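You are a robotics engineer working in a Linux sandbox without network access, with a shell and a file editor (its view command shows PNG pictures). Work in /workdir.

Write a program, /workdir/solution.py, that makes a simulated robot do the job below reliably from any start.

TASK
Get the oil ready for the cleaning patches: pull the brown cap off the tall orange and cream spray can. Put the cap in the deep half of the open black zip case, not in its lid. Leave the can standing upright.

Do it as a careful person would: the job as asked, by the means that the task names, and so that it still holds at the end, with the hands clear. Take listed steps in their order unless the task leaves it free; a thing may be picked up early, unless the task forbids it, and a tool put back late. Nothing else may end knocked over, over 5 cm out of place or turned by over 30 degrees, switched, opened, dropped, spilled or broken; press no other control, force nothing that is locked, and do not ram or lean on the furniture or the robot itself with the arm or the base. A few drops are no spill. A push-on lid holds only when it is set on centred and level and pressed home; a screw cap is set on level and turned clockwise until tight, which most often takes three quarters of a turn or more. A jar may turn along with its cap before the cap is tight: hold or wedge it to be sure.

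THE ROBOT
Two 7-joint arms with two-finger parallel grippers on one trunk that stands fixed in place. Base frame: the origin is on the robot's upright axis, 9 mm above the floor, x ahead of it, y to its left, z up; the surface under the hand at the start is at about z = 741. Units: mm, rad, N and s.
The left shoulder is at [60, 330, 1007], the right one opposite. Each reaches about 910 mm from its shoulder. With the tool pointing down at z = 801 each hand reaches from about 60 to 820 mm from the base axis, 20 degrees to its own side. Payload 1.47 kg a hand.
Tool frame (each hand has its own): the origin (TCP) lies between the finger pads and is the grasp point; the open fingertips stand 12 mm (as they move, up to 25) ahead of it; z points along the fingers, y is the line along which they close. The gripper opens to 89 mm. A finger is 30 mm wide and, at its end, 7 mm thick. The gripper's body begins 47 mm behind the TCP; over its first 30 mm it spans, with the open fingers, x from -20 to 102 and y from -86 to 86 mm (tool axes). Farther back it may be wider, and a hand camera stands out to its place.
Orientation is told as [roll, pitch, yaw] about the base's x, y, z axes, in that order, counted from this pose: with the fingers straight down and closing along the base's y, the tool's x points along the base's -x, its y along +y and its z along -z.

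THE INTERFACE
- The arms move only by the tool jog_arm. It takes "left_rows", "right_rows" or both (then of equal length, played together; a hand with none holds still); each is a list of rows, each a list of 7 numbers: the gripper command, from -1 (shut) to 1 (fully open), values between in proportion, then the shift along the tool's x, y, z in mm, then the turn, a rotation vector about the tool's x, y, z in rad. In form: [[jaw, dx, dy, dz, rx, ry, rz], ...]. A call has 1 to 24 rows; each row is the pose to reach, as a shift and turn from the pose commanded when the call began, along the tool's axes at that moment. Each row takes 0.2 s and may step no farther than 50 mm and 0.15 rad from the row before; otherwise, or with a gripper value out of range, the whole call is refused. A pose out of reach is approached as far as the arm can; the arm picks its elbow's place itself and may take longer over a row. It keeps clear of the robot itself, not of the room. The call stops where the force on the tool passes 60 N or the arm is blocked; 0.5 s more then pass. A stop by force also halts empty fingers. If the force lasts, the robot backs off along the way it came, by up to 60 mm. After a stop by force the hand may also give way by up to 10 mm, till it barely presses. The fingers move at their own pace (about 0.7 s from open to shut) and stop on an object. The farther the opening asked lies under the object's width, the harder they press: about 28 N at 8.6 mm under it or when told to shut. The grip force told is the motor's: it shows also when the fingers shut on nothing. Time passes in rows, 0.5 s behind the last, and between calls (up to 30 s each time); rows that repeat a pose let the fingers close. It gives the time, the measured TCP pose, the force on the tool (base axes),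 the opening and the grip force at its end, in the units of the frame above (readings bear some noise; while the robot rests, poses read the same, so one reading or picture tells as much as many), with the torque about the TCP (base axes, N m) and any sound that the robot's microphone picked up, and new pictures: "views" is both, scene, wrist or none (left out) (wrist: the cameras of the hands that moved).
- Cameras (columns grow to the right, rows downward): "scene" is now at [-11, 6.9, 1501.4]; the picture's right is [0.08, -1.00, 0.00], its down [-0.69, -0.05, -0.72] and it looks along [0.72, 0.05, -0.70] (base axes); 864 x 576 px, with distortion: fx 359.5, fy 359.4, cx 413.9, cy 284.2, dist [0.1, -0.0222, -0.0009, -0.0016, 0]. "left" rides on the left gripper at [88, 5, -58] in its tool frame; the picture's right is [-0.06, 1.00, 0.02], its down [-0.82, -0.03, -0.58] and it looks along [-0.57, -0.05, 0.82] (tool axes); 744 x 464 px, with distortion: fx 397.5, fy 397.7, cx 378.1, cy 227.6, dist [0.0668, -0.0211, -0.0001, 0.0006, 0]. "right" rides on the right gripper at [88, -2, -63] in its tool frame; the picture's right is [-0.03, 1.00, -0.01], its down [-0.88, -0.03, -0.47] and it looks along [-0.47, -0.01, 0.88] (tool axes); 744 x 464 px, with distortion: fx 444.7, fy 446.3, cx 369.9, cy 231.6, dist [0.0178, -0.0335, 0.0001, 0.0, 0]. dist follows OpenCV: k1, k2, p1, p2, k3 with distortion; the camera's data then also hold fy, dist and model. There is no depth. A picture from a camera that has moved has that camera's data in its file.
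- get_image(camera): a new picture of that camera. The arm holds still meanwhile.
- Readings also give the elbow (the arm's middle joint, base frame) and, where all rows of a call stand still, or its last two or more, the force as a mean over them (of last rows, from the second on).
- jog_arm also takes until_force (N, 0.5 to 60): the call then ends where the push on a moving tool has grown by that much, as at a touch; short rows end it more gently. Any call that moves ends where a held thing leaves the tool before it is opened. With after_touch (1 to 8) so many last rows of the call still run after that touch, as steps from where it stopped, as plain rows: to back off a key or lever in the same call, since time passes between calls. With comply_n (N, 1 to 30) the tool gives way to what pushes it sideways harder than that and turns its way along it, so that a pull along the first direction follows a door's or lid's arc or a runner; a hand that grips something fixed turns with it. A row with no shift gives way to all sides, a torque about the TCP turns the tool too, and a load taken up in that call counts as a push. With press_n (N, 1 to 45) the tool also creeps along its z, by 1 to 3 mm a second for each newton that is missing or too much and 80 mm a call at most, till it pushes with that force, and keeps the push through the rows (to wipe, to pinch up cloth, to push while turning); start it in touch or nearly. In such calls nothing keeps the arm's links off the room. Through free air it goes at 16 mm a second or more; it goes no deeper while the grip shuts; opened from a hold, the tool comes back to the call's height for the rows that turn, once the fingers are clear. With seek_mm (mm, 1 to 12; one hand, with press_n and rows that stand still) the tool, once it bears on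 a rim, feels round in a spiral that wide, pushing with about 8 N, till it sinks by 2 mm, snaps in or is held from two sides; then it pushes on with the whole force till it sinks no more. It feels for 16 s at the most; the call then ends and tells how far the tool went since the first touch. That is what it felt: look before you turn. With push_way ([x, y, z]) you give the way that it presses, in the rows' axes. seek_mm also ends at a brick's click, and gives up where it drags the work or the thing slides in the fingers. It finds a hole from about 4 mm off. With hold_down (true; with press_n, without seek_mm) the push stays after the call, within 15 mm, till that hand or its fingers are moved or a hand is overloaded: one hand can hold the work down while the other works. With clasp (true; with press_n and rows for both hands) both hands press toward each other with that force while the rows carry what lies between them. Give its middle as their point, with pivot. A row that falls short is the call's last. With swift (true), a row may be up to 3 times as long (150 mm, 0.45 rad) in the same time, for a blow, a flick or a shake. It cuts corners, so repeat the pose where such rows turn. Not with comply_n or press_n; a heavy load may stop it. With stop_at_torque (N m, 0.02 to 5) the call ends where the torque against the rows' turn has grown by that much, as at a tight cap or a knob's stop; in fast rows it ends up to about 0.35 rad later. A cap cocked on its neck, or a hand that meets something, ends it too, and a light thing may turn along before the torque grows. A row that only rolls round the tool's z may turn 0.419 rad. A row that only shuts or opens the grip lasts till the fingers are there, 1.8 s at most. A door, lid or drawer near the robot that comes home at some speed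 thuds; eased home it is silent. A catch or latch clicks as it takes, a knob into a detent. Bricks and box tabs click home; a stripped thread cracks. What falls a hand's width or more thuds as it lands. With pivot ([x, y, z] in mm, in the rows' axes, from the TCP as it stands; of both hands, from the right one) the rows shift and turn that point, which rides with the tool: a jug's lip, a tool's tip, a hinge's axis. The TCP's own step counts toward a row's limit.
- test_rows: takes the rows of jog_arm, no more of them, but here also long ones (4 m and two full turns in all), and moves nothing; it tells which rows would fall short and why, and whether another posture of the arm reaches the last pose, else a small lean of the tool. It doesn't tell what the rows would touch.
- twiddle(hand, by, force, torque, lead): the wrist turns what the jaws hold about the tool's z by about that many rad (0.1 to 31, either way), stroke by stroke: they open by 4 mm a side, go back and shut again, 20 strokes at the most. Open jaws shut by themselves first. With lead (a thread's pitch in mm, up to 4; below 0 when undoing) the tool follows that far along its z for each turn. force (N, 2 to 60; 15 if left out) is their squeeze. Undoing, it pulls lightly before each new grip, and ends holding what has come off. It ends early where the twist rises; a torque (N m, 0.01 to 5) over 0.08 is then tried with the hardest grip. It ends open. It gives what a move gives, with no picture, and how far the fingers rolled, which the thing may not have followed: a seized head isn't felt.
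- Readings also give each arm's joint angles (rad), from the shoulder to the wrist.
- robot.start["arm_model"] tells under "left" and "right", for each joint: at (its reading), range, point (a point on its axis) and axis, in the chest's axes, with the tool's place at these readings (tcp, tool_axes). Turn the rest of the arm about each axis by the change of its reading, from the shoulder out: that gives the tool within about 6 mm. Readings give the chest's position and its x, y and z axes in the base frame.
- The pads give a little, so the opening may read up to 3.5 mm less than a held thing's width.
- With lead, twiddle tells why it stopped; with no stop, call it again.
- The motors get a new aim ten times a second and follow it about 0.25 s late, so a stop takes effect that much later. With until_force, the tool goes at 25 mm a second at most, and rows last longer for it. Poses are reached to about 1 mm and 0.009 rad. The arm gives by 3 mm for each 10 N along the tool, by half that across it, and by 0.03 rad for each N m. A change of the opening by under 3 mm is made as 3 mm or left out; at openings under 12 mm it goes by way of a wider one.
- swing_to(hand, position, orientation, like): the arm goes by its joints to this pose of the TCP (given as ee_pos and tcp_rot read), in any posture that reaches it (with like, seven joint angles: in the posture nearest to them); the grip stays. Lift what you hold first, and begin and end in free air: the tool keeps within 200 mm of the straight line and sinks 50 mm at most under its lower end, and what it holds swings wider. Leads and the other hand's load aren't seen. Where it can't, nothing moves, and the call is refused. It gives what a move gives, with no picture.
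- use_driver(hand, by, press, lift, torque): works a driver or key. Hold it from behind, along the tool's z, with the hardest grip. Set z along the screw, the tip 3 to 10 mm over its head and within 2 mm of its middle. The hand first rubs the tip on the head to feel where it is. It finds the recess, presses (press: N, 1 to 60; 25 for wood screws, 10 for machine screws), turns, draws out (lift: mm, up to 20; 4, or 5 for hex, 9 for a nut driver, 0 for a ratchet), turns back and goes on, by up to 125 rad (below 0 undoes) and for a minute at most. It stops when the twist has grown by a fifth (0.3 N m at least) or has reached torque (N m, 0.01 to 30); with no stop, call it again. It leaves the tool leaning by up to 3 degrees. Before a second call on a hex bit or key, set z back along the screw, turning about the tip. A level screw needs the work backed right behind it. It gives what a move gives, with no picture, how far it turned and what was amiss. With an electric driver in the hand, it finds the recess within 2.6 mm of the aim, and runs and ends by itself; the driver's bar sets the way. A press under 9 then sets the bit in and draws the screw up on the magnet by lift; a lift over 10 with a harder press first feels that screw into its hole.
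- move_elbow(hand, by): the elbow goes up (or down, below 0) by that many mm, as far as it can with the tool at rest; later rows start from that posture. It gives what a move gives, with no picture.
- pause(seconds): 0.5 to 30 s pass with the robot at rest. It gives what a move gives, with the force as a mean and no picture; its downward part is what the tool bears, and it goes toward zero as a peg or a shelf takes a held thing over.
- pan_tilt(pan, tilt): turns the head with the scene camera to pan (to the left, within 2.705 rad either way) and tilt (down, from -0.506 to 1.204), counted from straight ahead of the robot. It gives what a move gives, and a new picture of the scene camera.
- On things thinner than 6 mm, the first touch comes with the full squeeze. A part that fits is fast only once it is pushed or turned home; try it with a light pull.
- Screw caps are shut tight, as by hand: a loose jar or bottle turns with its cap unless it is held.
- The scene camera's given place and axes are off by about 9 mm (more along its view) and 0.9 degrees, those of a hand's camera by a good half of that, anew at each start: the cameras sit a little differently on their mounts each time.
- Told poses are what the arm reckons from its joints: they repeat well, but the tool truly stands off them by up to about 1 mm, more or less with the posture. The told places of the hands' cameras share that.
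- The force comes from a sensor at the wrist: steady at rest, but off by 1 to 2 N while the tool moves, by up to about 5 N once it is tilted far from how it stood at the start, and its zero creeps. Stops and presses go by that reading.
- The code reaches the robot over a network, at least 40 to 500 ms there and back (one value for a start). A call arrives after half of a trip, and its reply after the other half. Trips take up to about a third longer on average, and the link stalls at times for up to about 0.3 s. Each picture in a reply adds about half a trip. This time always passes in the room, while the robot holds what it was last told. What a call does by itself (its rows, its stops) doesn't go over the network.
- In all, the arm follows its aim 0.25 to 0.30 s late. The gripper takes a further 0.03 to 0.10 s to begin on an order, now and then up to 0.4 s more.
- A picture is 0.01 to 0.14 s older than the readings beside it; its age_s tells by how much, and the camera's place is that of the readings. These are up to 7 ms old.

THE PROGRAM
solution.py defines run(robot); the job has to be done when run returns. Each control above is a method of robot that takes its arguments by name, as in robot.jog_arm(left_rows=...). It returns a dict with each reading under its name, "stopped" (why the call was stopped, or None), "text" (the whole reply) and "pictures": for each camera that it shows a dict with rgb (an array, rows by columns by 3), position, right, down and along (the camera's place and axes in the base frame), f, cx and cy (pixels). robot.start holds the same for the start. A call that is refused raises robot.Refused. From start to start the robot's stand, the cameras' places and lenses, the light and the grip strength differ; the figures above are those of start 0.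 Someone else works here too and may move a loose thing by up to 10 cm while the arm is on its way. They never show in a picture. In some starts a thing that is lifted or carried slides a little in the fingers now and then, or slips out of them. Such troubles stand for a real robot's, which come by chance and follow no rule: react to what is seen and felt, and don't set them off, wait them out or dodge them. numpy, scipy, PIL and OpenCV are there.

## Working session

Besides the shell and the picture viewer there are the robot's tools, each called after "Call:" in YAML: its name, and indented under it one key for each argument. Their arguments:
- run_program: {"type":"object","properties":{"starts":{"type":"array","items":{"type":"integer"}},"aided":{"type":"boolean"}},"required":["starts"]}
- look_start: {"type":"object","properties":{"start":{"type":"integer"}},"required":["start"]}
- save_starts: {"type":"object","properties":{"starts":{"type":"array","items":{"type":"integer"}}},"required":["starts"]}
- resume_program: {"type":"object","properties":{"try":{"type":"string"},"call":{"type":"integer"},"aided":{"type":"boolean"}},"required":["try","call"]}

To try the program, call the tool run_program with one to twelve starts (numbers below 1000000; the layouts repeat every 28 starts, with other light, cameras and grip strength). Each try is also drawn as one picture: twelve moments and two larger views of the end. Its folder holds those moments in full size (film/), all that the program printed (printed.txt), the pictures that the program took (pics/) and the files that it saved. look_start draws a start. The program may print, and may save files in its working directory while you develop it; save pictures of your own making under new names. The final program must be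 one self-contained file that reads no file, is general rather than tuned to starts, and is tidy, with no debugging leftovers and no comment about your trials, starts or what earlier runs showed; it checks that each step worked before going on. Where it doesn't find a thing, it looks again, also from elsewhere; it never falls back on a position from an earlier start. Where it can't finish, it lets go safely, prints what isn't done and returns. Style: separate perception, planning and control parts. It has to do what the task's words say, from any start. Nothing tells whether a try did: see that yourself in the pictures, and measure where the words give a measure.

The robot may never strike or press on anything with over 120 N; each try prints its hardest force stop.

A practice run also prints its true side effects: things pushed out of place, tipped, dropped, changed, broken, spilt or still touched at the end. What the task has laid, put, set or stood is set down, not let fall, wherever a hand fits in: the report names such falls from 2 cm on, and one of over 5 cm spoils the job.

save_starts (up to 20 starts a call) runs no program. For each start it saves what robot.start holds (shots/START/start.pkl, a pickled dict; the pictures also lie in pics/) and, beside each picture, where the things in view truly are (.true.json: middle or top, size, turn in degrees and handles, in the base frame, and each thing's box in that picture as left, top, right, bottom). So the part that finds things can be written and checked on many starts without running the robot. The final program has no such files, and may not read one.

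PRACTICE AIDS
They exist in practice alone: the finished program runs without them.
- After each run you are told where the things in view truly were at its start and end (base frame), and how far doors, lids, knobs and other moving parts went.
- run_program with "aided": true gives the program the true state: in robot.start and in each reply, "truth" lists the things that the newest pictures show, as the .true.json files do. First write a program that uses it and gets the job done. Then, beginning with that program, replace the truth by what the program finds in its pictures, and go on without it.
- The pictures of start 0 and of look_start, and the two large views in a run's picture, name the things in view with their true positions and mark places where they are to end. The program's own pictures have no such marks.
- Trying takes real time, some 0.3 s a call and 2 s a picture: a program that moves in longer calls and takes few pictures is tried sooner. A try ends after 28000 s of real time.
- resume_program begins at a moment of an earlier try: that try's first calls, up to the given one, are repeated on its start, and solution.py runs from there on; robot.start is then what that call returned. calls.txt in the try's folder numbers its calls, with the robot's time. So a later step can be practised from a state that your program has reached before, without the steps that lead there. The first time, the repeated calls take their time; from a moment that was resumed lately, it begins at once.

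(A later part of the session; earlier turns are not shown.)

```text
truly, parts that move: rifle trigger turns from 0 (shut) to 10 (open) degrees: -0 at the start, -0 to -0 on the way, -0 at the end; kit case lid turns from 0 (shut) to 200 (open) degrees: 189.6 at the start, 189.6 to 189.7 on the way, 189.7 at the end; safety catch slides from -4 (shut) to 4 (open) mm: -4 at the start, -4 to -4 on the way, -4 at the end; scope zoom ring turns from 0 (shut) to 90 (open) degrees: 0 at the start, 0 to 0 on the way, 0 at the end; eyepiece ring turns from -90 (shut) to 90 (open) degrees: -0 at the start, -0 to -0 on the way, -0 at the end; scope objective lens turns from 0 (shut) to 96 (open) degrees: 48 at the start, 48 to 48 on the way, 48 at the end; elevation dial turns from -90 (shut) to 90 (open) degrees: -0 at the start, -0 to -0 on the way, -0 at the end; windage dial turns from -90 (shut) to 90 (open) degrees: 0 at the start, 0 to 0 on the way, 0 at the end
Done: the cap is in the deep half of the case and the can stands upright in its place.

start 120: the program ran to its end; ended at 149 s after 105 calls; force stops 0; side effects: none; picture: runs/018_start120/film.png
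truly, at the start (base frame, mm): gun oil can middle [930.0, -255.0, 821.0], turned -94.0 degrees; cleaning kit case top [347.0, 140.0, 751.0], turned -84.0 degrees; air rifle middle [500.0, 217.0, 785.0], turned -55.0 degrees; rifle trigger middle [530.0, 141.0, 780.0], turned to -0.0 degrees (shut 0.0, open 10.0); safety catch middle [600.0, 138.0, 811.0], slid to -4.0 (shut -4.0, open 4.0); lid middle [391.0, 112.0, 764.0], turned -176.0 degrees; small oil bottle middle [387.0, 148.0, 764.0], turned -176.0 degrees; patch tin lid middle [327.0, 121.0, 774.0], turned -86.0 degrees; instruction card middle [439.0, 248.0, 777.0], its own corners [[380.0, 295.0, 748.0], [445.0, 174.0, 747.0], [497.0, 202.0, 807.0], [432.0, 323.0, 807.0]], 79% lying open; scope zoom ring middle [631.0, 195.0, 830.0], turned to 0.0 degrees (shut 0.0, open 90.0); cleaning kit case middle [348.0, 136.0, 770.0], turned -84.0 degrees; elevation dial middle [612.0, 274.0, 838.0], turned to -0.0 degrees (shut -90.0, open 90.0); muzzle guide middle [329.0, 181.0, 763.0], turned -76.0 degrees; patch tin middle [327.0, 121.0, 763.0], turned -86.0 degrees; eyepiece ring middle [674.0, 134.0, 835.0], turned to -0.0 degrees (shut -90.0, open 90.0); kit case zip middle [293.0, 218.0, 785.0], slid to -0.0 (shut 0.0, open 92.0)
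truly, at the end (base frame, mm): gun oil can middle [930.0, -254.0, 821.0], turned -94.0 degrees; cleaning kit case top [348.0, 140.0, 751.0], turned -84.0 degrees; scope objective lens middle [487.0, 397.0, 814.0], turned to 48.0 degrees (shut 0.0, open 96.0); pull-through cable middle [478.0, 342.0, 821.0]; instruction card middle [439.0, 248.0, 777.0], its own corners [[380.0, 295.0, 748.0], [446.0, 174.0, 747.0], [497.0, 202.0, 807.0], [432.0, 323.0, 807.0]], 79% lying open; elevation dial middle [612.0, 274.0, 838.0], turned to -0.0 degrees (shut -90.0, open 90.0); kit case zip middle [294.0, 218.0, 785.0], slid to 0.0 (shut 0.0, open 92.0); pull-through grip middle [281.0, 622.0, 718.0], turned -144.0 degrees; cleaning patch middle [565.0, -534.0, 743.0], its own corners [[549.0, -502.0, 745.0], [563.0, -571.0, 743.0], [581.0, -568.0, 743.0], [567.0, -498.0, 744.0]], 100% lying open; windage dial middle [599.0, 262.0, 795.0], turned to 0.0 degrees (shut -90.0, open 90.0); cleaning patch middle [597.0, -536.0, 743.0], its own corners [[588.0, -500.0, 743.0], [588.0, -571.0, 743.0], [606.0, -572.0, 743.0], [606.0, -501.0, 745.0]], 100% lying open; stock wax tin lid middle [541.0, -644.0, 766.0], turned -86.0 degrees; muzzle guide middle [330.0, 180.0, 763.0], turned -76.0 degrees
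truly, parts that move: rifle trigger turns from 0 (shut) to 10 (open) degrees: -0 at the start, -0 to -0 on the way, -0 at the end; safety catch slides from -4 (shut) to 4 (open) mm: -4 at the start, -4 to -4 on the way, -4 at the end; scope zoom ring turns from 0 (shut) to 90 (open) degrees: 0 at the start, 0 to 0 on the way, 0 at the end; elevation dial turns from -90 (shut) to 90 (open) degrees: -0 at the start, -0 to -0 on the way, -0 at the end; eyepiece ring turns from -90 (shut) to 90 (open) degrees: -0 at the start, -0 to -0 on the way, -0 at the end; kit case zip slides from 0 (shut) to 92 (open) mm: -0 at the start, -0 to -0 on the way, 0 at the end; scope objective lens turns from 0 (shut) to 96 (open) degrees: 48 at the start, 48 to 48 on the way, 48 at the end; kit case lid turns from 0 (shut) to 200 (open) degrees: 189.6 at the start, 189.5 to 189.6 on the way, 189.6 at the end
Done: the cap is in the deep half of the case and the can stands upright in its place.
```

```bash
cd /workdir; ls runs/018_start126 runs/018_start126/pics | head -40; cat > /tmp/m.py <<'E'
import glob,sys,numpy as np,cv2
runs=sorted(glob.glob('/workdir/runs/'+sys.argv[1]))
tiles=[]
for r in runs:
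    l=sorted(glob.glob(r+'/pics/*left.png'))[-1]; rr=sorted(glob.glob(r+'/pics/*right.png'))[-1]
    a=cv2.resize(cv2.imread(l),(279,174),interpolation=cv2.INTER_AREA); b=cv2.resize(cv2.imread(rr)[::-1,::-1],(279,174),interpolation=cv2.INTER_AREA)[:,40:-40]
    t=np.ascontiguousarray(np.hstack([a,b])); cv2.putText(t,r.split('start')[-1],(4,18),0,0.6,(0,255,255),2); tiles.append(t)
while len(tiles)%3: tiles.append(np.zeros_like(tiles[0]))
cv2.imwrite('/tmp/m.png',np.vstack([np.hstack(tiles[i:i+3]) for i in range(0,len(tiles),3)]))
E
python /tmp/m.py '018_*'; python - <<'E'
import glob,cv2,numpy as np
fs=sorted(glob.glob('/workdir/runs/018_start126/pics/*left.png')); print(fs)
ims=[cv2.imread(f) for f in fs]
g=lambda a:(255*(a/255.)**0.6).astype(np.uint8)
cv2.imwrite('/tmp/b.png',np.vstack([np.hstack([g(ims[-4]),g(ims[-2])]),np.hstack([g(ims[-1]),g(ims[-3])])]))
E
```

```text
runs/018_start126:
calls.txt
film
film.png
pics
printed.txt
solution.py

runs/018_start126/pics:
000_left.json
000_left.png
000_right.json
000_right.png
000_scene.json
000_scene.png
004_scene.json
004_scene.png
005_scene.json
005_scene.png
006_scene.json
006_scene.png
008_left.json
008_left.png
011_scene.json
011_scene.png
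013_right.json
013_right.png
016_right.json
016_right.png
019_right.json
019_right.png
021_right.json
021_right.png
025_right.json
025_right.png
027_right.json
027_right.png
029_right.json
029_right.png
032_right.json
['/workdir/runs/018_start126/pics/000_left.png', '/workdir/runs/018_start126/pics/008_left.png', '/workdir/runs/018_start126/pics/062_left.png', '/workdir/runs/018_start126/pics/071_left.png', '/workdir/runs/018_start126/pics/079_left.png']
```

View /tmp/m.png

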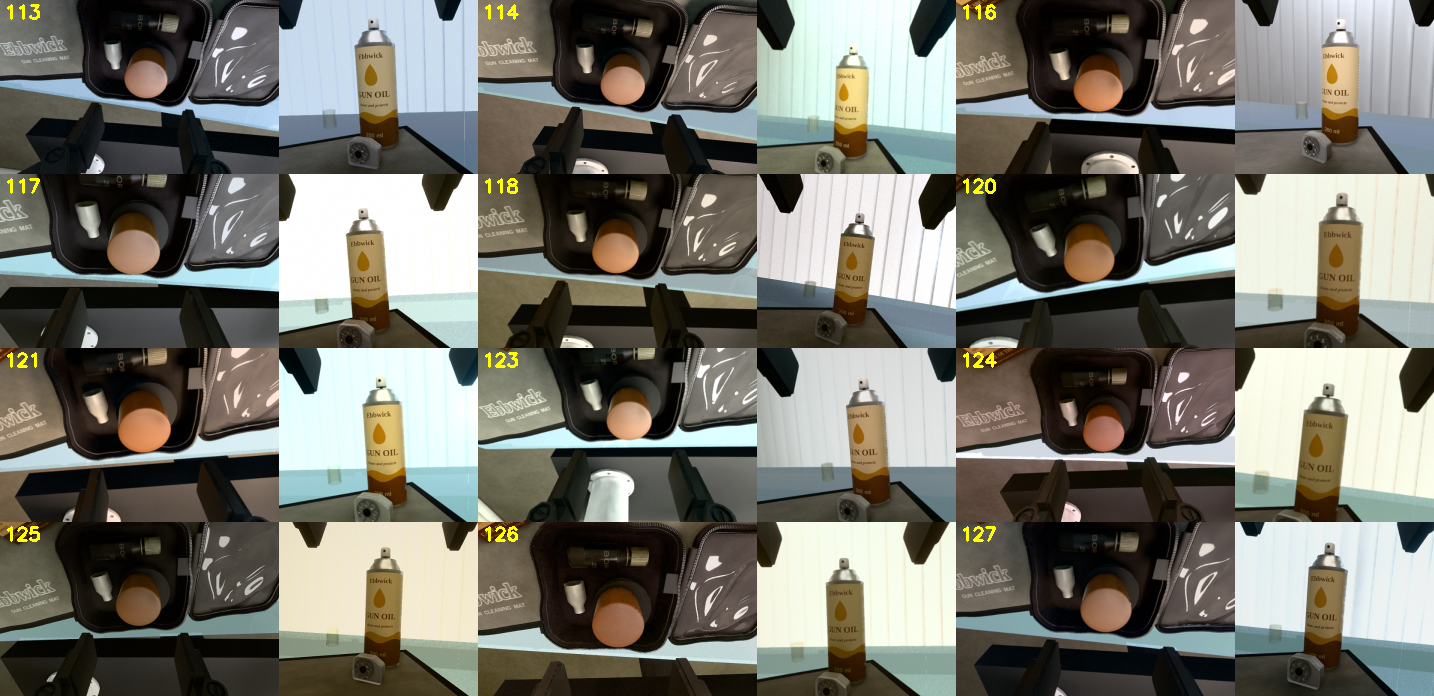

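View /tmp/b.png

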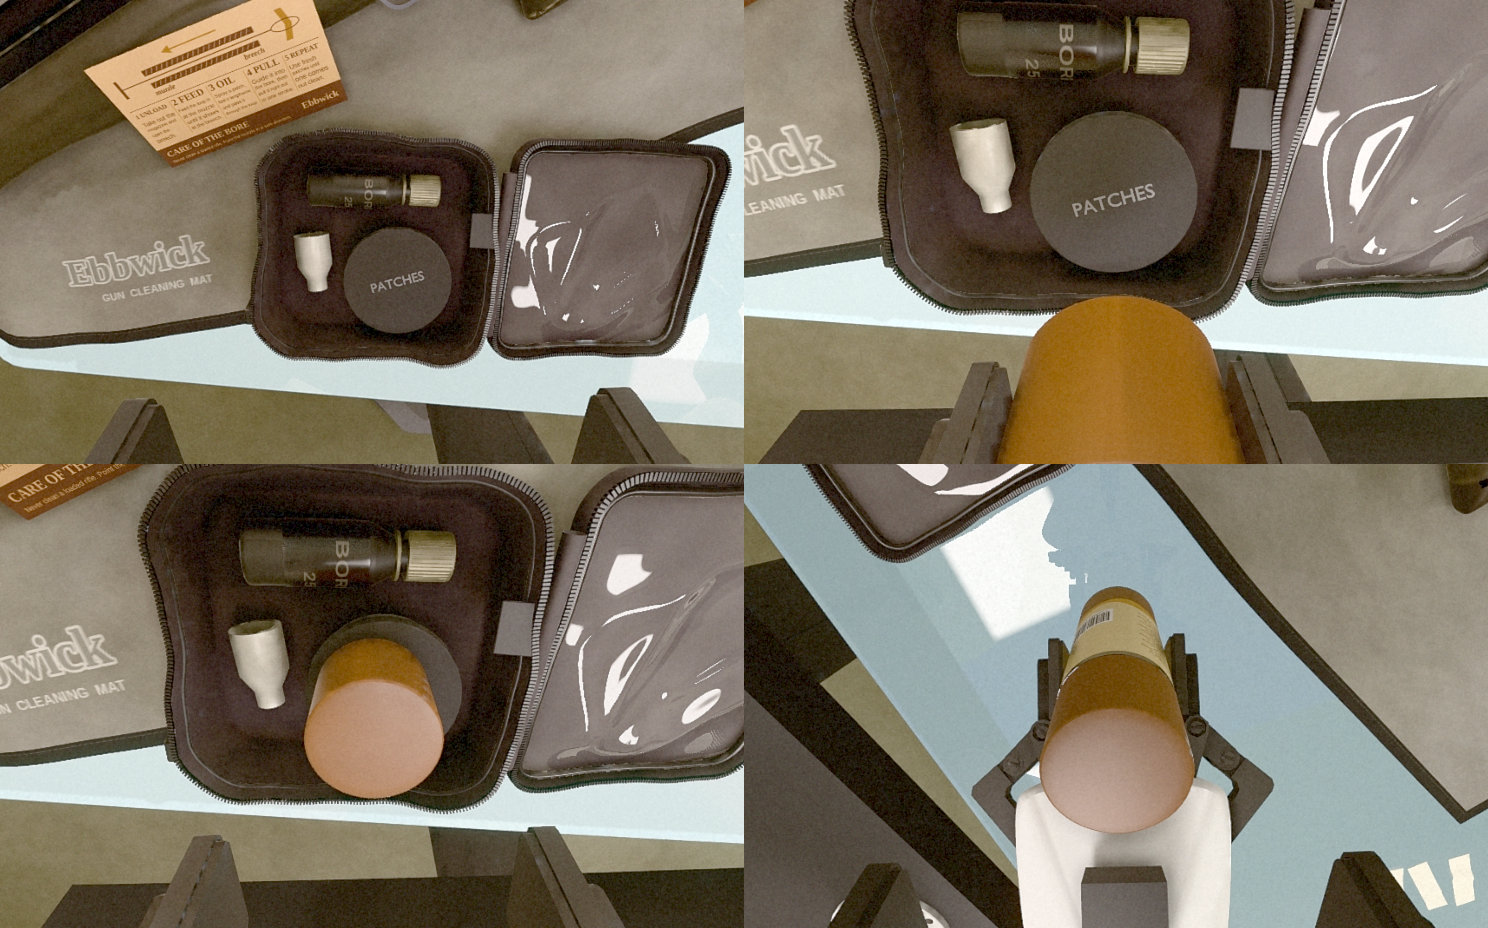

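Call:
run_program:
  starts: [19,20,21,22,23,24,25,26,27,16,17,18]

```text
start 19: the program ran to its end; ended at 153 s after 99 calls; force stops 0; side effects: none; picture: runs/019_start19/film.png
truly, at the start (base frame, mm): gun oil can middle [882.0, -145.0, 827.0], turned -98.0 degrees; cleaning kit case top [325.0, 286.0, 758.0], turned -88.0 degrees; kit case lid middle [334.0, 128.0, 774.0], turned to 189.6 degrees (shut 0.0, open 200.0); patch tin lid middle [304.0, 268.0, 780.0], turned -90.0 degrees; lid middle [367.0, 255.0, 770.0], turned -179.0 degrees; patch tin middle [304.0, 268.0, 770.0], turned -90.0 degrees; cleaning kit case middle [325.0, 281.0, 777.0], turned -88.0 degrees; small oil bottle middle [365.0, 292.0, 771.0], turned -179.0 degrees; rifle trigger middle [507.0, 275.0, 787.0], turned to -0.0 degrees (shut 0.0, open 10.0); safety catch middle [577.0, 268.0, 818.0], slid to -4.0 (shut -4.0, open 4.0); air rifle middle [482.0, 353.0, 791.0], turned -58.0 degrees; muzzle guide middle [309.0, 327.0, 769.0], turned -80.0 degrees; kit case zip middle [275.0, 367.0, 792.0], slid to -0.0 (shut 0.0, open 92.0); eyepiece ring middle [651.0, 259.0, 841.0], turned to -0.0 degrees (shut -90.0, open 90.0); gun cleaning mat middle [537.0, 251.0, 750.0], its own corners [[212.0, 735.0, 736.0], [594.0, -330.0, 752.0], [950.0, -182.0, 752.0], [486.0, 722.0, 733.0]], 100% lying open; scope zoom ring middle [611.0, 323.0, 837.0], turned to 0.0 degrees (shut 0.0, open 90.0)
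truly, at the end (base frame, mm): gun oil can middle [882.0, -145.0, 827.0], turned -98.0 degrees; cleaning kit case top [325.0, 286.0, 758.0], turned -87.0 degrees; pull-through cable middle [467.0, 479.0, 828.0]; scope objective lens middle [480.0, 534.0, 821.0], turned to 48.0 degrees (shut 0.0, open 96.0); instruction card middle [423.0, 388.0, 784.0], its own corners [[367.0, 439.0, 754.0], [425.0, 313.0, 754.0], [478.0, 338.0, 814.0], [421.0, 463.0, 814.0]], 79% lying open; elevation dial middle [597.0, 403.0, 845.0], turned to -0.0 degrees (shut -90.0, open 90.0); kit case zip middle [275.0, 367.0, 792.0], slid to 0.0 (shut 0.0, open 92.0); stock wax tin lid middle [490.0, -514.0, 772.0], turned -104.0 degrees; gun oil can cap middle [305.0, 272.0, 808.0], turned -110.0 degrees; muzzle guide middle [309.0, 328.0, 770.0], turned -79.0 degrees; cleaning patch middle [500.0, -401.0, 750.0], its own corners [[486.0, -367.0, 752.0], [496.0, -438.0, 750.0], [514.0, -435.0, 750.0], [504.0, -365.0, 750.0]], 100% lying open; small oil bottle middle [365.0, 292.0, 771.0], turned -178.0 degrees; stock wax tin middle [490.0, -514.0, 761.0], turned -104.0 degrees; scope zoom ring middle [611.0, 323.0, 837.0], turned to 0.0 degrees (shut 0.0, open 90.0); air rifle middle [482.0, 353.0, 791.0], turned -58.0 degrees; cleaning patch middle [531.0, -404.0, 750.0], its own corners [[525.0, -368.0, 750.0], [520.0, -439.0, 750.0], [538.0, -441.0, 750.0], [543.0, -370.0, 751.0]], 100% lying open
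truly, parts that move: kit case lid turns from 0 (shut) to 200 (open) degrees: 189.6 at the start, 189.6 to 189.7 on the way, 189.6 at the end; rifle trigger turns from 0 (shut) to 10 (open) degrees: -0 at the start, -0 to -0 on the way, -0 at the end; safety catch slides from -4 (shut) to 4 (open) mm: -4 at the start, -4 to -4 on the way, -4 at the end; kit case zip slides from 0 (shut) to 92 (open) mm: -0 at the start, -0 to -0 on the way, 0 at the end; eyepiece ring turns from -90 (shut) to 90 (open) degrees: -0 at the start, -0 to -0 on the way, -0 at the end; scope zoom ring turns from 0 (shut) to 90 (open) degrees: 0 at the start, 0 to 0 on the way, 0 at the end; scope objective lens turns from 0 (shut) to 96 (open) degrees: 48 at the start, 48 to 48 on the way, 48 at the end; elevation dial turns from -90 (shut) to 90 (open) degrees: -0 at the start, -0 to -0 on the way, -0 at the end
Done: the cap is in the deep half of the case and the can stands upright in its place.

start 20: the program ran to its end; ended at 180 s after 120 calls; force stops 0; side effects: none; picture: runs/019_start20/film.png
truly, at the start (base frame, mm): gun oil can middle [909.0, -257.0, 833.0], turned -102.0 degrees; cleaning kit case top [388.0, 216.0, 763.0], turned -92.0 degrees; kit case lid middle [384.0, 58.0, 779.0], turned to 189.6 degrees (shut 0.0, open 200.0); patch tin lid middle [365.0, 200.0, 786.0], turned -94.0 degrees; lid middle [427.0, 182.0, 776.0], turned 176.0 degrees; patch tin middle [365.0, 200.0, 775.0], turned -94.0 degrees; cleaning kit case middle [387.0, 212.0, 783.0], turned -92.0 degrees; small oil bottle middle [428.0, 219.0, 776.0], turned 176.0 degrees; muzzle guide middle [375.0, 259.0, 775.0], turned -84.0 degrees; kit case zip middle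 [345.0, 301.0, 798.0], slid to -0.0 (shut 0.0, open 92.0); rifle trigger middle [568.0, 191.0, 792.0], turned to -0.0 degrees (shut 0.0, open 10.0); air rifle middle [550.0, 271.0, 797.0], turned -63.0 degrees; safety catch middle [637.0, 179.0, 823.0], slid to -4.0 (shut -4.0, open 4.0); instruction card middle [493.0, 311.0, 789.0], its own corners [[441.0, 365.0, 760.0], [489.0, 236.0, 759.0], [544.0, 256.0, 819.0], [497.0, 386.0, 819.0]], 79% lying open; gun cleaning mat middle [596.0, 165.0, 755.0], its own corners [[311.0, 673.0, 741.0], [608.0, -419.0, 757.0], [974.0, -299.0, 757.0], [583.0, 638.0, 738.0]], 100% lying open; scope zoom ring middle [676.0, 230.0, 842.0], turned to 0.0 degrees (shut 0.0, open 90.0)
truly, at the end (base frame, mm): gun oil can middle [911.0, -257.0, 833.0], turned -94.0 degrees; cleaning kit case top [388.0, 216.0, 763.0], turned -92.0 degrees; pull-through cable middle [545.0, 398.0, 833.0]; scope objective lens middle [562.0, 451.0, 826.0], turned to 48.0 degrees (shut 0.0, open 96.0); kit case zip middle [345.0, 301.0, 798.0], slid to 0.0 (shut 0.0, open 92.0); instruction card middle [493.0, 311.0, 789.0], its own corners [[441.0, 365.0, 760.0], [489.0, 236.0, 759.0], [544.0, 256.0, 819.0], [497.0, 386.0, 819.0]], 79% lying open; cleaning patch middle [508.0, -482.0, 756.0], its own corners [[497.0, -448.0, 757.0], [501.0, -519.0, 755.0], [519.0, -517.0, 755.0], [515.0, -446.0, 756.0]], 100% lying open; muzzle guide middle [375.0, 259.0, 776.0], turned -84.0 degrees; cleaning patch middle [539.0, -488.0, 756.0], its own corners [[536.0, -452.0, 756.0], [525.0, -522.0, 755.0], [543.0, -525.0, 755.0], [554.0, -455.0, 757.0]], 100% lying open; gun oil can cap middle [365.0, 205.0, 813.0], turned -103.0 degrees; cleaning patch middle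 [571.0, -494.0, 756.0], its own corners [[557.0, -460.0, 755.0], [567.0, -531.0, 756.0], [584.0, -528.0, 757.0], [575.0, -458.0, 755.0]], 100% lying open; elevation dial middle [668.0, 311.0, 850.0], turned to -0.0 degrees (shut -90.0, open 90.0); small oil bottle middle [428.0, 219.0, 777.0], turned 178.0 degrees; cleaning kit case middle [388.0, 212.0, 783.0], turned -92.0 degrees; patch tin lid middle [365.0, 200.0, 786.0], turned -94.0 degrees; cleaning patch middle [603.0, -501.0, 756.0], its own corners [[595.0, -465.0, 755.0], [593.0, -536.0, 756.0], [611.0, -537.0, 755.0], [613.0, -466.0, 755.0]], 100% lying open
truly, parts that move: kit case lid turns from 0 (shut) to 200 (open) degrees: 189.6 at the start, 189.5 to 189.6 on the way, 189.6 at the end; kit case zip slides from 0 (shut) to 92 (open) mm: -0 at the start, -0 to -0 on the way, 0 at the end; rifle trigger turns from 0 (shut) to 10 (open) degrees: -0 at the start, -0 to -0 on the way, -0 at the end; safety catch slides from -4 (shut) to 4 (open) mm: -4 at the start, -4 to -4 on the way, -4 at the end; scope zoom ring turns from 0 (shut) to 90 (open) degrees: 0 at the start, 0 to 0 on the way, 0 at the end; scope objective lens turns from 0 (shut) to 96 (open) degrees: 48 at the start, 48 to 48 on the way, 48 at the end; elevation dial turns from -90 (shut) to 90 (open) degrees: -0 at the start, -0 to -0 on the way, -0 at the end; windage dial turns from -90 (shut) to 90 (open) degrees: 0 at the start, 0 to 0 on the way, 0 at the end
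The can has slipped by 28 mm in the fingers; gripping it anew.
The can has slipped by 31 mm in the fingers; gripping it anew.
Done: the cap is in the deep half of the case and the can stands upright in its place.

start 21: the program ran to its end; ended at 176 s after 128 calls; force stops 0; side effects: none; picture: runs/019_start21/film.png
truly, at the start (base frame, mm): gun oil can middle [930.0, -232.0, 829.0], turned -95.0 degrees; cleaning kit case top [354.0, 173.0, 759.0], turned -85.0 degrees; patch tin lid middle [334.0, 154.0, 781.0], turned -87.0 degrees; lid middle [397.0, 144.0, 772.0], turned -177.0 degrees; cleaning kit case middle [355.0, 169.0, 778.0], turned -85.0 degrees; small oil bottle middle [394.0, 181.0, 772.0], turned -177.0 degrees; patch tin middle [334.0, 154.0, 771.0], turned -87.0 degrees; kit case zip middle [301.0, 252.0, 793.0], slid to 0.0 (shut 0.0, open 92.0); kit case lid middle [370.0, 16.0, 775.0], turned to 189.6 degrees (shut 0.0, open 200.0); muzzle guide middle [337.0, 214.0, 771.0], turned -77.0 degrees; rifle trigger middle [537.0, 171.0, 788.0], turned to -0.0 degrees (shut 0.0, open 10.0); air rifle middle [508.0, 247.0, 792.0], turned -56.0 degrees; instruction card middle [447.0, 280.0, 785.0], its own corners [[389.0, 328.0, 755.0], [453.0, 205.0, 755.0], [505.0, 232.0, 815.0], [442.0, 355.0, 815.0]], 79% lying open; safety catch middle [607.0, 167.0, 819.0], slid to -4.0 (shut -4.0, open 4.0); scope zoom ring middle [639.0, 223.0, 838.0], turned to 0.0 degrees (shut 0.0, open 90.0); elevation dial middle [621.0, 303.0, 846.0], turned to -0.0 degrees (shut -90.0, open 90.0)
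truly, at the end (base frame, mm): gun oil can middle [932.0, -230.0, 828.0], turned -92.0 degrees; cleaning kit case top [355.0, 173.0, 759.0], turned -85.0 degrees; pull-through cable middle [488.0, 373.0, 829.0]; scope objective lens middle [498.0, 428.0, 822.0], turned to 48.0 degrees (shut 0.0, open 96.0); instruction card middle [447.0, 280.0, 785.0], its own corners [[389.0, 328.0, 755.0], [453.0, 205.0, 755.0], [505.0, 232.0, 815.0], [442.0, 355.0, 815.0]], 79% lying open; elevation dial middle [621.0, 303.0, 846.0], turned to -0.0 degrees (shut -90.0, open 90.0); kit case zip middle [303.0, 252.0, 793.0], slid to 0.0 (shut 0.0, open 92.0); cleaning patch middle [560.0, -505.0, 751.0], its own corners [[545.0, -472.0, 753.0], [558.0, -542.0, 751.0], [576.0, -538.0, 751.0], [563.0, -468.0, 751.0]], 100% lying open; muzzle guide middle [338.0, 214.0, 771.0], turned -77.0 degrees; pull-through grip middle [296.0, 656.0, 726.0], turned -145.0 degrees; cleaning patch middle [592.0, -507.0, 751.0], its own corners [[584.0, -471.0, 751.0], [582.0, -542.0, 751.0], [600.0, -543.0, 751.0], [602.0, -472.0, 752.0]], 100% lying open; gun oil can cap middle [335.0, 161.0, 809.0], turned -99.0 degrees; stock wax tin lid middle [580.0, -599.0, 773.0], turned -133.0 degrees; small oil bottle middle [395.0, 180.0, 772.0], turned -176.0 degrees; scope zoom ring middle [639.0, 223.0, 838.0], turned to 0.0 degrees (shut 0.0, open 90.0); stock wax tin middle [580.0, -599.0, 763.0], turned -133.0 degrees
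truly, parts that move: kit case zip slides from 0 (shut) to 92 (open) mm: 0 at the start, 0 to 0 on the way, 0 at the end; kit case lid turns from 0 (shut) to 200 (open) degrees: 189.6 at the start, 189.4 to 189.6 on the way, 189.6 at the end; rifle trigger turns from 0 (shut) to 10 (open) degrees: -0 at the start, -0 to -0 on the way, -0 at the end; safety catch slides from -4 (shut) to 4 (open) mm: -4 at the start, -4 to -4 on the way, -4 at the end; scope zoom ring turns from 0 (shut) to 90 (open) degrees: 0 at the start, 0 to 0 on the way, 0 at the end; elevation dial turns from -90 (shut) to 90 (open) degrees: -0 at the start, -0 to -0 on the way, -0 at the end; scope objective lens turns from 0 (shut) to 96 (open) degrees: 48 at the start, 48 to 48 on the way, 48 at the end; windage dial turns from -90 (shut) to 90 (open) degrees: 0 at the start, 0 to 0 on the way, 0 at the end
The can has slipped by 41 mm in the fingers; gripping it anew.
The can has slipped by 15 mm in the fingers; gripping it anew.
Done: the cap is in the deep half of the case and the can stands upright in its place.

start 22: the program ran to its end; ended at 143 s after 102 calls; force stops 0; side effects: none; picture: runs/019_start22/film.png
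truly, at the start (base frame, mm): gun oil can middle [928.0, -324.0, 833.0], turned -104.0 degrees; cleaning kit case top [425.0, 169.0, 763.0], turned -94.0 degrees; patch tin lid middle [401.0, 154.0, 786.0], turned -96.0 degrees; lid middle [463.0, 133.0, 776.0], turned 174.0 degrees; small oil bottle middle [465.0, 170.0, 776.0], turned 174.0 degrees; cleaning kit case middle [424.0, 164.0, 782.0], turned -94.0 degrees; patch tin middle [401.0, 154.0, 775.0], turned -96.0 degrees; muzzle guide middle [414.0, 212.0, 775.0], turned -86.0 degrees; kit case zip middle [385.0, 255.0, 797.0], slid to -0.0 (shut 0.0, open 92.0); kit case lid middle [415.0, 11.0, 779.0], turned to 189.6 degrees (shut 0.0, open 200.0); rifle trigger middle [604.0, 137.0, 792.0], turned to -0.0 degrees (shut 0.0, open 10.0); air rifle middle [589.0, 217.0, 797.0], turned -65.0 degrees; instruction card middle [534.0, 259.0, 789.0], its own corners [[484.0, 316.0, 760.0], [527.0, 185.0, 759.0], [583.0, 203.0, 819.0], [541.0, 334.0, 819.0]], 79% lying open; safety catch middle [673.0, 122.0, 823.0], slid to -4.0 (shut -4.0, open 4.0); scope zoom ring middle [714.0, 172.0, 842.0], turned to 0.0 degrees (shut 0.0, open 90.0); gun cleaning mat middle [631.0, 110.0, 755.0], its own corners [[365.0, 628.0, 742.0], [620.0, -474.0, 757.0], [991.0, -368.0, 757.0], [636.0, 583.0, 739.0]], 100% lying open
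truly, at the end (base frame, mm): gun oil can middle [927.0, -324.0, 833.0], turned -105.0 degrees; cleaning kit case top [425.0, 169.0, 763.0], turned -94.0 degrees; pull-through cable middle [589.0, 344.0, 833.0]; scope objective lens middle [608.0, 397.0, 826.0], turned to 48.0 degrees (shut 0.0, open 96.0); kit case zip middle [385.0, 255.0, 797.0], slid to 0.0 (shut 0.0, open 92.0); cleaning patch middle [519.0, -534.0, 755.0], its own corners [[509.0, -498.0, 757.0], [510.0, -570.0, 755.0], [528.0, -569.0, 755.0], [527.0, -498.0, 756.0]], 100% lying open; instruction card middle [534.0, 259.0, 789.0], its own corners [[484.0, 316.0, 760.0], [527.0, 185.0, 759.0], [583.0, 203.0, 819.0], [541.0, 334.0, 819.0]], 79% lying open; cleaning patch middle [550.0, -541.0, 755.0], its own corners [[547.0, -504.0, 755.0], [534.0, -574.0, 755.0], [552.0, -578.0, 755.0], [565.0, -508.0, 757.0]], 100% lying open; pull-through grip middle [445.0, 655.0, 730.0], turned -154.0 degrees; muzzle guide middle [414.0, 212.0, 775.0], turned -86.0 degrees; gun oil can cap middle [404.0, 159.0, 813.0], turned -104.0 degrees; cleaning patch middle [581.0, -548.0, 755.0], its own corners [[569.0, -513.0, 755.0], [575.0, -584.0, 755.0], [593.0, -582.0, 757.0], [587.0, -511.0, 755.0]], 100% lying open; small oil bottle middle [465.0, 170.0, 776.0], turned 174.0 degrees; stock wax tin lid middle [506.0, -685.0, 778.0], turned -134.0 degrees; patch tin lid middle [401.0, 154.0, 786.0], turned -96.0 degrees; cleaning kit case middle [424.0, 164.0, 782.0], turned -94.0 degrees
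truly, parts that move: kit case zip slides from 0 (shut) to 92 (open) mm: -0 at the start, -0 to -0 on the way, 0 at the end; kit case lid turns from 0 (shut) to 200 (open) degrees: 189.6 at the start, 189.5 to 189.6 on the way, 189.6 at the end; rifle trigger turns from 0 (shut) to 10 (open) degrees: -0 at the start, -0 to -0 on the way, -0 at the end; safety catch slides from -4 (shut) to 4 (open) mm: -4 at the start, -4 to -4 on the way, -4 at the end; scope zoom ring turns from 0 (shut) to 90 (open) degrees: 0 at the start, 0 to 0 on the way, 0 at the end; scope objective lens turns from 0 (shut) to 96 (open) degrees: 48 at the start, 48 to 48 on the way, 48 at the end; elevation dial turns from -90 (shut) to 90 (open) degrees: -0 at the start, -0 to -0 on the way, -0 at the end; eyepiece ring turns from -90 (shut) to 90 (open) degrees: -0 at the start, -0 to -0 on the way, -0 at the end
Done: the cap is in the deep half of the case and the can stands upright in its place.

start 23: the program ran to its end; ended at 174 s after 99 calls; force stops 0; side effects: none; picture: runs/019_start23/film.png
truly, at the start (base frame, mm): gun oil can middle [921.0, -253.0, 827.0], turned -101.0 degrees; cleaning kit case top [390.0, 209.0, 757.0], turned -91.0 degrees; lid middle [429.0, 176.0, 770.0], turned 177.0 degrees; patch tin lid middle [367.0, 192.0, 780.0], turned -93.0 degrees; kit case lid middle [389.0, 51.0, 773.0], turned to 189.6 degrees (shut 0.0, open 200.0); small oil bottle middle [430.0, 212.0, 770.0], turned 177.0 degrees; rifle trigger middle [571.0, 188.0, 786.0], turned to -0.0 degrees (shut 0.0, open 10.0); cleaning kit case middle [389.0, 205.0, 776.0], turned -91.0 degrees; air rifle middle [551.0, 267.0, 791.0], turned -62.0 degrees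; patch tin middle [367.0, 192.0, 769.0], turned -93.0 degrees; safety catch middle [640.0, 177.0, 817.0], slid to -4.0 (shut -4.0, open 4.0); muzzle guide middle [376.0, 252.0, 769.0], turned -83.0 degrees; kit case zip middle [345.0, 293.0, 792.0], slid to -0.0 (shut 0.0, open 92.0); instruction card middle [493.0, 306.0, 783.0], its own corners [[440.0, 359.0, 754.0], [491.0, 231.0, 753.0], [546.0, 252.0, 813.0], [496.0, 381.0, 813.0]], 79% lying open; scope zoom ring middle [678.0, 229.0, 836.0], turned to 0.0 degrees (shut 0.0, open 90.0); gun cleaning mat middle [599.0, 162.0, 749.0], its own corners [[303.0, 664.0, 736.0], [623.0, -421.0, 751.0], [986.0, -294.0, 751.0], [576.0, 635.0, 733.0]], 100% lying open
truly, at the end (base frame, mm): gun oil can middle [921.0, -253.0, 827.0], turned -101.0 degrees; cleaning kit case top [390.0, 209.0, 757.0], turned -91.0 degrees; pull-through cable middle [543.0, 394.0, 827.0]; scope objective lens middle [559.0, 448.0, 820.0], turned to 48.0 degrees (shut 0.0, open 96.0); kit case zip middle [345.0, 293.0, 792.0], slid to -0.0 (shut 0.0, open 92.0); instruction card middle [493.0, 306.0, 783.0], its own corners [[440.0, 359.0, 754.0], [491.0, 231.0, 753.0], [546.0, 252.0, 813.0], [496.0, 381.0, 813.0]], 79% lying open; cleaning patch middle [525.0, -487.0, 750.0], its own corners [[513.0, -452.0, 751.0], [519.0, -523.0, 749.0], [537.0, -521.0, 749.0], [531.0, -451.0, 750.0]], 100% lying open; muzzle guide middle [377.0, 252.0, 769.0], turned -83.0 degrees; gun oil can cap middle [371.0, 199.0, 807.0], turned -107.0 degrees; cleaning patch middle [556.0, -492.0, 750.0], its own corners [[552.0, -455.0, 749.0], [543.0, -526.0, 749.0], [561.0, -529.0, 749.0], [570.0, -458.0, 751.0]], 100% lying open; stock wax tin lid middle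 [489.0, -620.0, 772.0], turned -102.0 degrees; elevation dial middle [668.0, 310.0, 844.0], turned to -0.0 degrees (shut -90.0, open 90.0); stock wax tin middle [489.0, -620.0, 761.0], turned -102.0 degrees; small oil bottle middle [430.0, 213.0, 771.0], turned 179.0 degrees; cleaning patch middle [588.0, -497.0, 750.0], its own corners [[573.0, -463.0, 749.0], [584.0, -534.0, 750.0], [602.0, -531.0, 751.0], [591.0, -460.0, 749.0]], 100% lying open; cleaning kit case middle [390.0, 205.0, 776.0], turned -91.0 degrees
truly, parts that move: kit case lid turns from 0 (shut) to 200 (open) degrees: 189.6 at the start, 189.6 to 189.6 on the way, 189.6 at the end; rifle trigger turns from 0 (shut) to 10 (open) degrees: -0 at the start, -0 to -0 on the way, -0 at the end; safety catch slides from -4 (shut) to 4 (open) mm: -4 at the start, -4 to -4 on the way, -4 at the end; kit case zip slides from 0 (shut) to 92 (open) mm: -0 at the start, -0 to -0 on the way, -0 at the end; scope zoom ring turns from 0 (shut) to 90 (open) degrees: 0 at the start, 0 to 0 on the way, 0 at the end; scope objective lens turns from 0 (shut) to 96 (open) degrees: 48 at the start, 48 to 48 on the way, 48 at the end; elevation dial turns from -90 (shut) to 90 (open) degrees: -0 at the start, -0 to -0 on the way, -0 at the end; eyepiece ring turns from -90 (shut) to 90 (open) degrees: -0 at the start, -0 to -0 on the way, -0 at the end
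Done: the cap is in the deep half of the case and the can stands upright in its place.

start 24: the program ran to its end; ended at 157 s after 110 calls; force stops 0; side effects: none; picture: runs/019_start24/film.png
truly, at the start (base frame, mm): gun oil can middle [891.0, -213.0, 821.0], turned -97.0 degrees; cleaning kit case top [330.0, 212.0, 751.0], turned -87.0 degrees; kit case lid middle [341.0, 55.0, 767.0], turned to 189.6 degrees (shut 0.0, open 200.0); patch tin lid middle [309.0, 194.0, 774.0], turned -89.0 degrees; lid middle [372.0, 182.0, 764.0], turned -179.0 degrees; small oil bottle middle [370.0, 218.0, 764.0], turned -179.0 degrees; cleaning kit case middle [330.0, 208.0, 771.0], turned -87.0 degrees; rifle trigger middle [512.0, 203.0, 781.0], turned to -0.0 degrees (shut 0.0, open 10.0); patch tin middle [309.0, 194.0, 763.0], turned -89.0 degrees; air rifle middle [487.0, 281.0, 785.0], turned -58.0 degrees; safety catch middle [582.0, 197.0, 812.0], slid to -4.0 (shut -4.0, open 4.0); muzzle guide middle [314.0, 254.0, 763.0], turned -79.0 degrees; kit case zip middle [280.0, 293.0, 786.0], slid to -0.0 (shut 0.0, open 92.0); scope zoom ring middle [616.0, 252.0, 831.0], turned to 0.0 degrees (shut 0.0, open 90.0); eyepiece ring middle [656.0, 188.0, 835.0], turned to -0.0 degrees (shut -90.0, open 90.0); instruction card middle [427.0, 316.0, 778.0], its own corners [[371.0, 365.0, 748.0], [430.0, 241.0, 748.0], [483.0, 266.0, 808.0], [425.0, 391.0, 807.0]], 79% lying open
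truly, at the end (base frame, mm): gun oil can middle [891.0, -214.0, 821.0], turned -91.0 degrees; cleaning kit case top [330.0, 212.0, 751.0], turned -87.0 degrees; pull-through cable middle [471.0, 407.0, 822.0]; scope objective lens middle [484.0, 462.0, 814.0], turned to 48.0 degrees (shut 0.0, open 96.0); instruction card middle [427.0, 316.0, 778.0], its own corners [[371.0, 365.0, 748.0], [430.0, 241.0, 748.0], [483.0, 266.0, 808.0], [425.0, 391.0, 807.0]], 79% lying open; elevation dial middle [602.0, 332.0, 838.0], turned to -0.0 degrees (shut -90.0, open 90.0); kit case zip middle [280.0, 293.0, 786.0], slid to -0.0 (shut 0.0, open 92.0); cleaning patch middle [511.0, -473.0, 744.0], its own corners [[497.0, -439.0, 745.0], [507.0, -510.0, 743.0], [525.0, -507.0, 743.0], [515.0, -436.0, 744.0]], 100% lying open; windage dial middle [588.0, 320.0, 795.0], turned to 0.0 degrees (shut -90.0, open 90.0); cleaning patch middle [543.0, -476.0, 744.0], its own corners [[536.0, -440.0, 744.0], [532.0, -511.0, 743.0], [550.0, -512.0, 743.0], [554.0, -441.0, 745.0]], 100% lying open; muzzle guide middle [314.0, 254.0, 764.0], turned -79.0 degrees; gun oil can cap middle [310.0, 200.0, 801.0], turned -102.0 degrees; scope zoom ring middle [616.0, 252.0, 831.0], turned to 0.0 degrees (shut 0.0, open 90.0); cleaning patch middle [575.0, -479.0, 744.0], its own corners [[558.0, -446.0, 743.0], [574.0, -516.0, 744.0], [591.0, -512.0, 745.0], [576.0, -442.0, 743.0]], 100% lying open; small oil bottle middle [371.0, 218.0, 765.0], turned 167.0 degrees; stock wax tin lid middle [501.0, -623.0, 766.0], turned -94.0 degrees
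truly, parts that move: kit case lid turns from 0 (shut) to 200 (open) degrees: 189.6 at the start, 189.6 to 189.6 on the way, 189.6 at the end; rifle trigger turns from 0 (shut) to 10 (open) degrees: -0 at the start, -0 to -0 on the way, -0 at the end; safety catch slides from -4 (shut) to 4 (open) mm: -4 at the start, -4 to -4 on the way, -4 at the end; kit case zip slides from 0 (shut) to 92 (open) mm: -0 at the start, -0 to -0 on the way, -0 at the end; scope zoom ring turns from 0 (shut) to 90 (open) degrees: 0 at the start, 0 to 0 on the way, 0 at the end; eyepiece ring turns from -90 (shut) to 90 (open) degrees: -0 at the start, -0 to -0 on the way, -0 at the end; scope objective lens turns from 0 (shut) to 96 (open) degrees: 48 at the start, 48 to 48 on the way, 48 at the end; elevation dial turns from -90 (shut) to 90 (open) degrees: -0 at the start, -0 to -0 on the way, -0 at the end
The can has slipped by 15 mm in the fingers; gripping it anew.
Done: the cap is in the deep half of the case and the can stands upright in its place.

start 25: the program ran to its end; ended at 156 s after 99 calls; force stops 0; side effects: none; picture: runs/019_start25/film.png
truly, at the start (base frame, mm): gun oil can middle [926.0, -258.0, 827.0], turned -95.0 degrees; cleaning kit case top [349.0, 146.0, 757.0], turned -85.0 degrees; patch tin lid middle [328.0, 127.0, 780.0], turned -87.0 degrees; lid middle [392.0, 117.0, 770.0], turned -177.0 degrees; small oil bottle middle [388.0, 153.0, 770.0], turned -176.0 degrees; cleaning kit case middle [349.0, 141.0, 777.0], turned -85.0 degrees; patch tin middle [328.0, 127.0, 769.0], turned -87.0 degrees; muzzle guide middle [331.0, 186.0, 769.0], turned -77.0 degrees; kit case lid middle [365.0, -11.0, 773.0], turned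 to 189.6 degrees (shut 0.0, open 200.0); rifle trigger middle [531.0, 144.0, 787.0], turned to -0.0 degrees (shut 0.0, open 10.0); air rifle middle [503.0, 220.0, 791.0], turned -55.0 degrees; instruction card middle [441.0, 253.0, 783.0], its own corners [[383.0, 300.0, 754.0], [447.0, 178.0, 753.0], [499.0, 205.0, 813.0], [436.0, 327.0, 813.0]], 79% lying open; safety catch middle [601.0, 140.0, 817.0], slid to -4.0 (shut -4.0, open 4.0); scope zoom ring middle [633.0, 196.0, 836.0], turned to 0.0 degrees (shut 0.0, open 90.0); elevation dial middle [615.0, 276.0, 844.0], turned to -0.0 degrees (shut -90.0, open 90.0); eyepiece ring middle [675.0, 134.0, 841.0], turned to -0.0 degrees (shut -90.0, open 90.0)
truly, at the end (base frame, mm): gun oil can middle [926.0, -258.0, 827.0], turned -94.0 degrees; cleaning kit case top [349.0, 145.0, 757.0], turned -85.0 degrees; scope objective lens middle [492.0, 401.0, 820.0], turned to 48.0 degrees (shut 0.0, open 96.0); pull-through cable middle [481.0, 346.0, 827.0]; instruction card middle [441.0, 253.0, 783.0], its own corners [[383.0, 300.0, 754.0], [447.0, 178.0, 753.0], [499.0, 205.0, 813.0], [436.0, 327.0, 813.0]], 79% lying open; elevation dial middle [615.0, 276.0, 844.0], turned to -0.0 degrees (shut -90.0, open 90.0); kit case zip middle [296.0, 224.0, 792.0], slid to 0.0 (shut 0.0, open 92.0); pull-through grip middle [289.0, 628.0, 724.0], turned -145.0 degrees; cleaning patch middle [557.0, -532.0, 750.0], its own corners [[541.0, -499.0, 751.0], [554.0, -569.0, 749.0], [572.0, -565.0, 749.0], [559.0, -495.0, 750.0]], 100% lying open; cleaning patch middle [588.0, -534.0, 750.0], its own corners [[580.0, -498.0, 750.0], [579.0, -569.0, 749.0], [597.0, -570.0, 749.0], [598.0, -499.0, 751.0]], 100% lying open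; muzzle guide middle [332.0, 186.0, 770.0], turned -77.0 degrees; gun oil can cap middle [330.0, 133.0, 807.0], turned -99.0 degrees; cleaning patch middle [620.0, -536.0, 750.0], its own corners [[603.0, -504.0, 749.0], [621.0, -572.0, 750.0], [638.0, -568.0, 751.0], [620.0, -499.0, 749.0]], 100% lying open
truly, parts that move: kit case lid turns from 0 (shut) to 200 (open) degrees: 189.6 at the start, 189.5 to 189.6 on the way, 189.6 at the end; rifle trigger turns from 0 (shut) to 10 (open) degrees: -0 at the start, -0 to -0 on the way, -0 at the end; safety catch slides from -4 (shut) to 4 (open) mm: -4 at the start, -4 to -4 on the way, -4 at the end; scope zoom ring turns from 0 (shut) to 90 (open) degrees: 0 at the start, 0 to 0 on the way, 0 at the end; elevation dial turns from -90 (shut) to 90 (open) degrees: -0 at the start, -0 to -0 on the way, -0 at the end; eyepiece ring turns from -90 (shut) to 90 (open) degrees: -0 at the start, -0 to -0 on the way, -0 at the end; scope objective lens turns from 0 (shut) to 96 (open) degrees: 48 at the start, 48 to 48 on the way, 48 at the end; windage dial turns from -90 (shut) to 90 (open) degrees: 0 at the start, 0 to 0 on the way, 0 at the end
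Done: the cap is in the deep half of the case and the can stands upright in its place.

start 26: the program ran to its end; ended at 164 s after 109 calls; force stops 0; side effects: none; picture: runs/019_start26/film.png
truly, at the start (base frame, mm): gun oil can middle [903.0, -229.0, 838.0], turned -101.0 degrees; cleaning kit case top [374.0, 235.0, 768.0], turned -91.0 degrees; patch tin lid middle [352.0, 219.0, 790.0], turned -93.0 degrees; kit case lid middle [373.0, 77.0, 784.0], turned to 189.6 degrees (shut 0.0, open 200.0); lid middle [414.0, 202.0, 780.0], turned 177.0 degrees; patch tin middle [352.0, 219.0, 780.0], turned -93.0 degrees; cleaning kit case middle [374.0, 231.0, 787.0], turned -91.0 degrees; small oil bottle middle [414.0, 238.0, 781.0], turned 177.0 degrees; kit case zip middle [330.0, 319.0, 802.0], slid to -0.0 (shut 0.0, open 92.0); muzzle guide middle [361.0, 278.0, 780.0], turned -83.0 degrees; rifle trigger middle [555.0, 213.0, 797.0], turned to -0.0 degrees (shut 0.0, open 10.0); air rifle middle [535.0, 292.0, 801.0], turned -62.0 degrees; instruction card middle [478.0, 331.0, 794.0], its own corners [[425.0, 385.0, 764.0], [475.0, 256.0, 764.0], [530.0, 277.0, 824.0], [481.0, 406.0, 824.0]], 79% lying open; safety catch middle [624.0, 202.0, 828.0], slid to -4.0 (shut -4.0, open 4.0); scope zoom ring middle [662.0, 254.0, 847.0], turned to 0.0 degrees (shut 0.0, open 90.0); gun cleaning mat middle [583.0, 187.0, 760.0], its own corners [[290.0, 691.0, 747.0], [604.0, -396.0, 762.0], [968.0, -271.0, 762.0], [562.0, 660.0, 744.0]], 100% lying open
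truly, at the end (base frame, mm): gun oil can middle [903.0, -230.0, 838.0], turned -92.0 degrees; cleaning kit case top [374.0, 235.0, 768.0], turned -91.0 degrees; pull-through cable middle [528.0, 419.0, 838.0]; scope objective lens middle [545.0, 473.0, 831.0], turned to 48.0 degrees (shut 0.0, open 96.0); kit case zip middle [330.0, 319.0, 802.0], slid to 0.0 (shut 0.0, open 92.0); instruction card middle [478.0, 331.0, 794.0], its own corners [[425.0, 385.0, 764.0], [475.0, 256.0, 764.0], [530.0, 277.0, 824.0], [481.0, 406.0, 824.0]], 79% lying open; cleaning patch middle [506.0, -461.0, 760.0], its own corners [[494.0, -427.0, 762.0], [500.0, -498.0, 760.0], [517.0, -496.0, 760.0], [512.0, -425.0, 760.0]], 100% lying open; muzzle guide middle [361.0, 278.0, 780.0], turned -83.0 degrees; gun oil can cap middle [352.0, 224.0, 818.0], turned -102.0 degrees; cleaning patch middle [537.0, -467.0, 760.0], its own corners [[533.0, -430.0, 760.0], [523.0, -501.0, 760.0], [541.0, -503.0, 760.0], [551.0, -433.0, 761.0]], 100% lying open; stock wax tin lid middle [518.0, -568.0, 782.0], turned -112.0 degrees; elevation dial middle [653.0, 335.0, 855.0], turned to -0.0 degrees (shut -90.0, open 90.0); small oil bottle middle [414.0, 239.0, 781.0], turned 179.0 degrees; stock wax tin middle [518.0, -568.0, 771.0], turned -112.0 degrees; cleaning patch middle [569.0, -472.0, 760.0], its own corners [[555.0, -438.0, 760.0], [565.0, -509.0, 760.0], [583.0, -506.0, 762.0], [572.0, -435.0, 760.0]], 100% lying open; cleaning kit case middle [374.0, 231.0, 787.0], turned -91.0 degrees
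truly, parts that move: kit case lid turns from 0 (shut) to 200 (open) degrees: 189.6 at the start, 189.6 to 189.6 on the way, 189.6 at the end; kit case zip slides from 0 (shut) to 92 (open) mm: -0 at the start, -0 to -0 on the way, 0 at the end; rifle trigger turns from 0 (shut) to 10 (open) degrees: -0 at the start, -0 to -0 on the way, -0 at the end; safety catch slides from -4 (shut) to 4 (open) mm: -4 at the start, -4 to -4 on the way, -4 at the end; scope zoom ring turns from 0 (shut) to 90 (open) degrees: 0 at the start, 0 to 0 on the way, 0 at the end; scope objective lens turns from 0 (shut) to 96 (open) degrees: 48 at the start, 48 to 48 on the way, 48 at the end; elevation dial turns from -90 (shut) to 90 (open) degrees: -0 at the start, -0 to -0 on the way, -0 at the end; windage dial turns from -90 (shut) to 90 (open) degrees: 0 at the start, 0 to 0 on the way, 0 at the end
The can has slipped by 15 mm in the fingers; gripping it anew.
Done: the cap is in the deep half of the case and the can stands upright in its place.

start 27: the program ran to its end; ended at 165 s after 99 calls; force stops 0; side effects: none; picture: runs/019_start27/film.png
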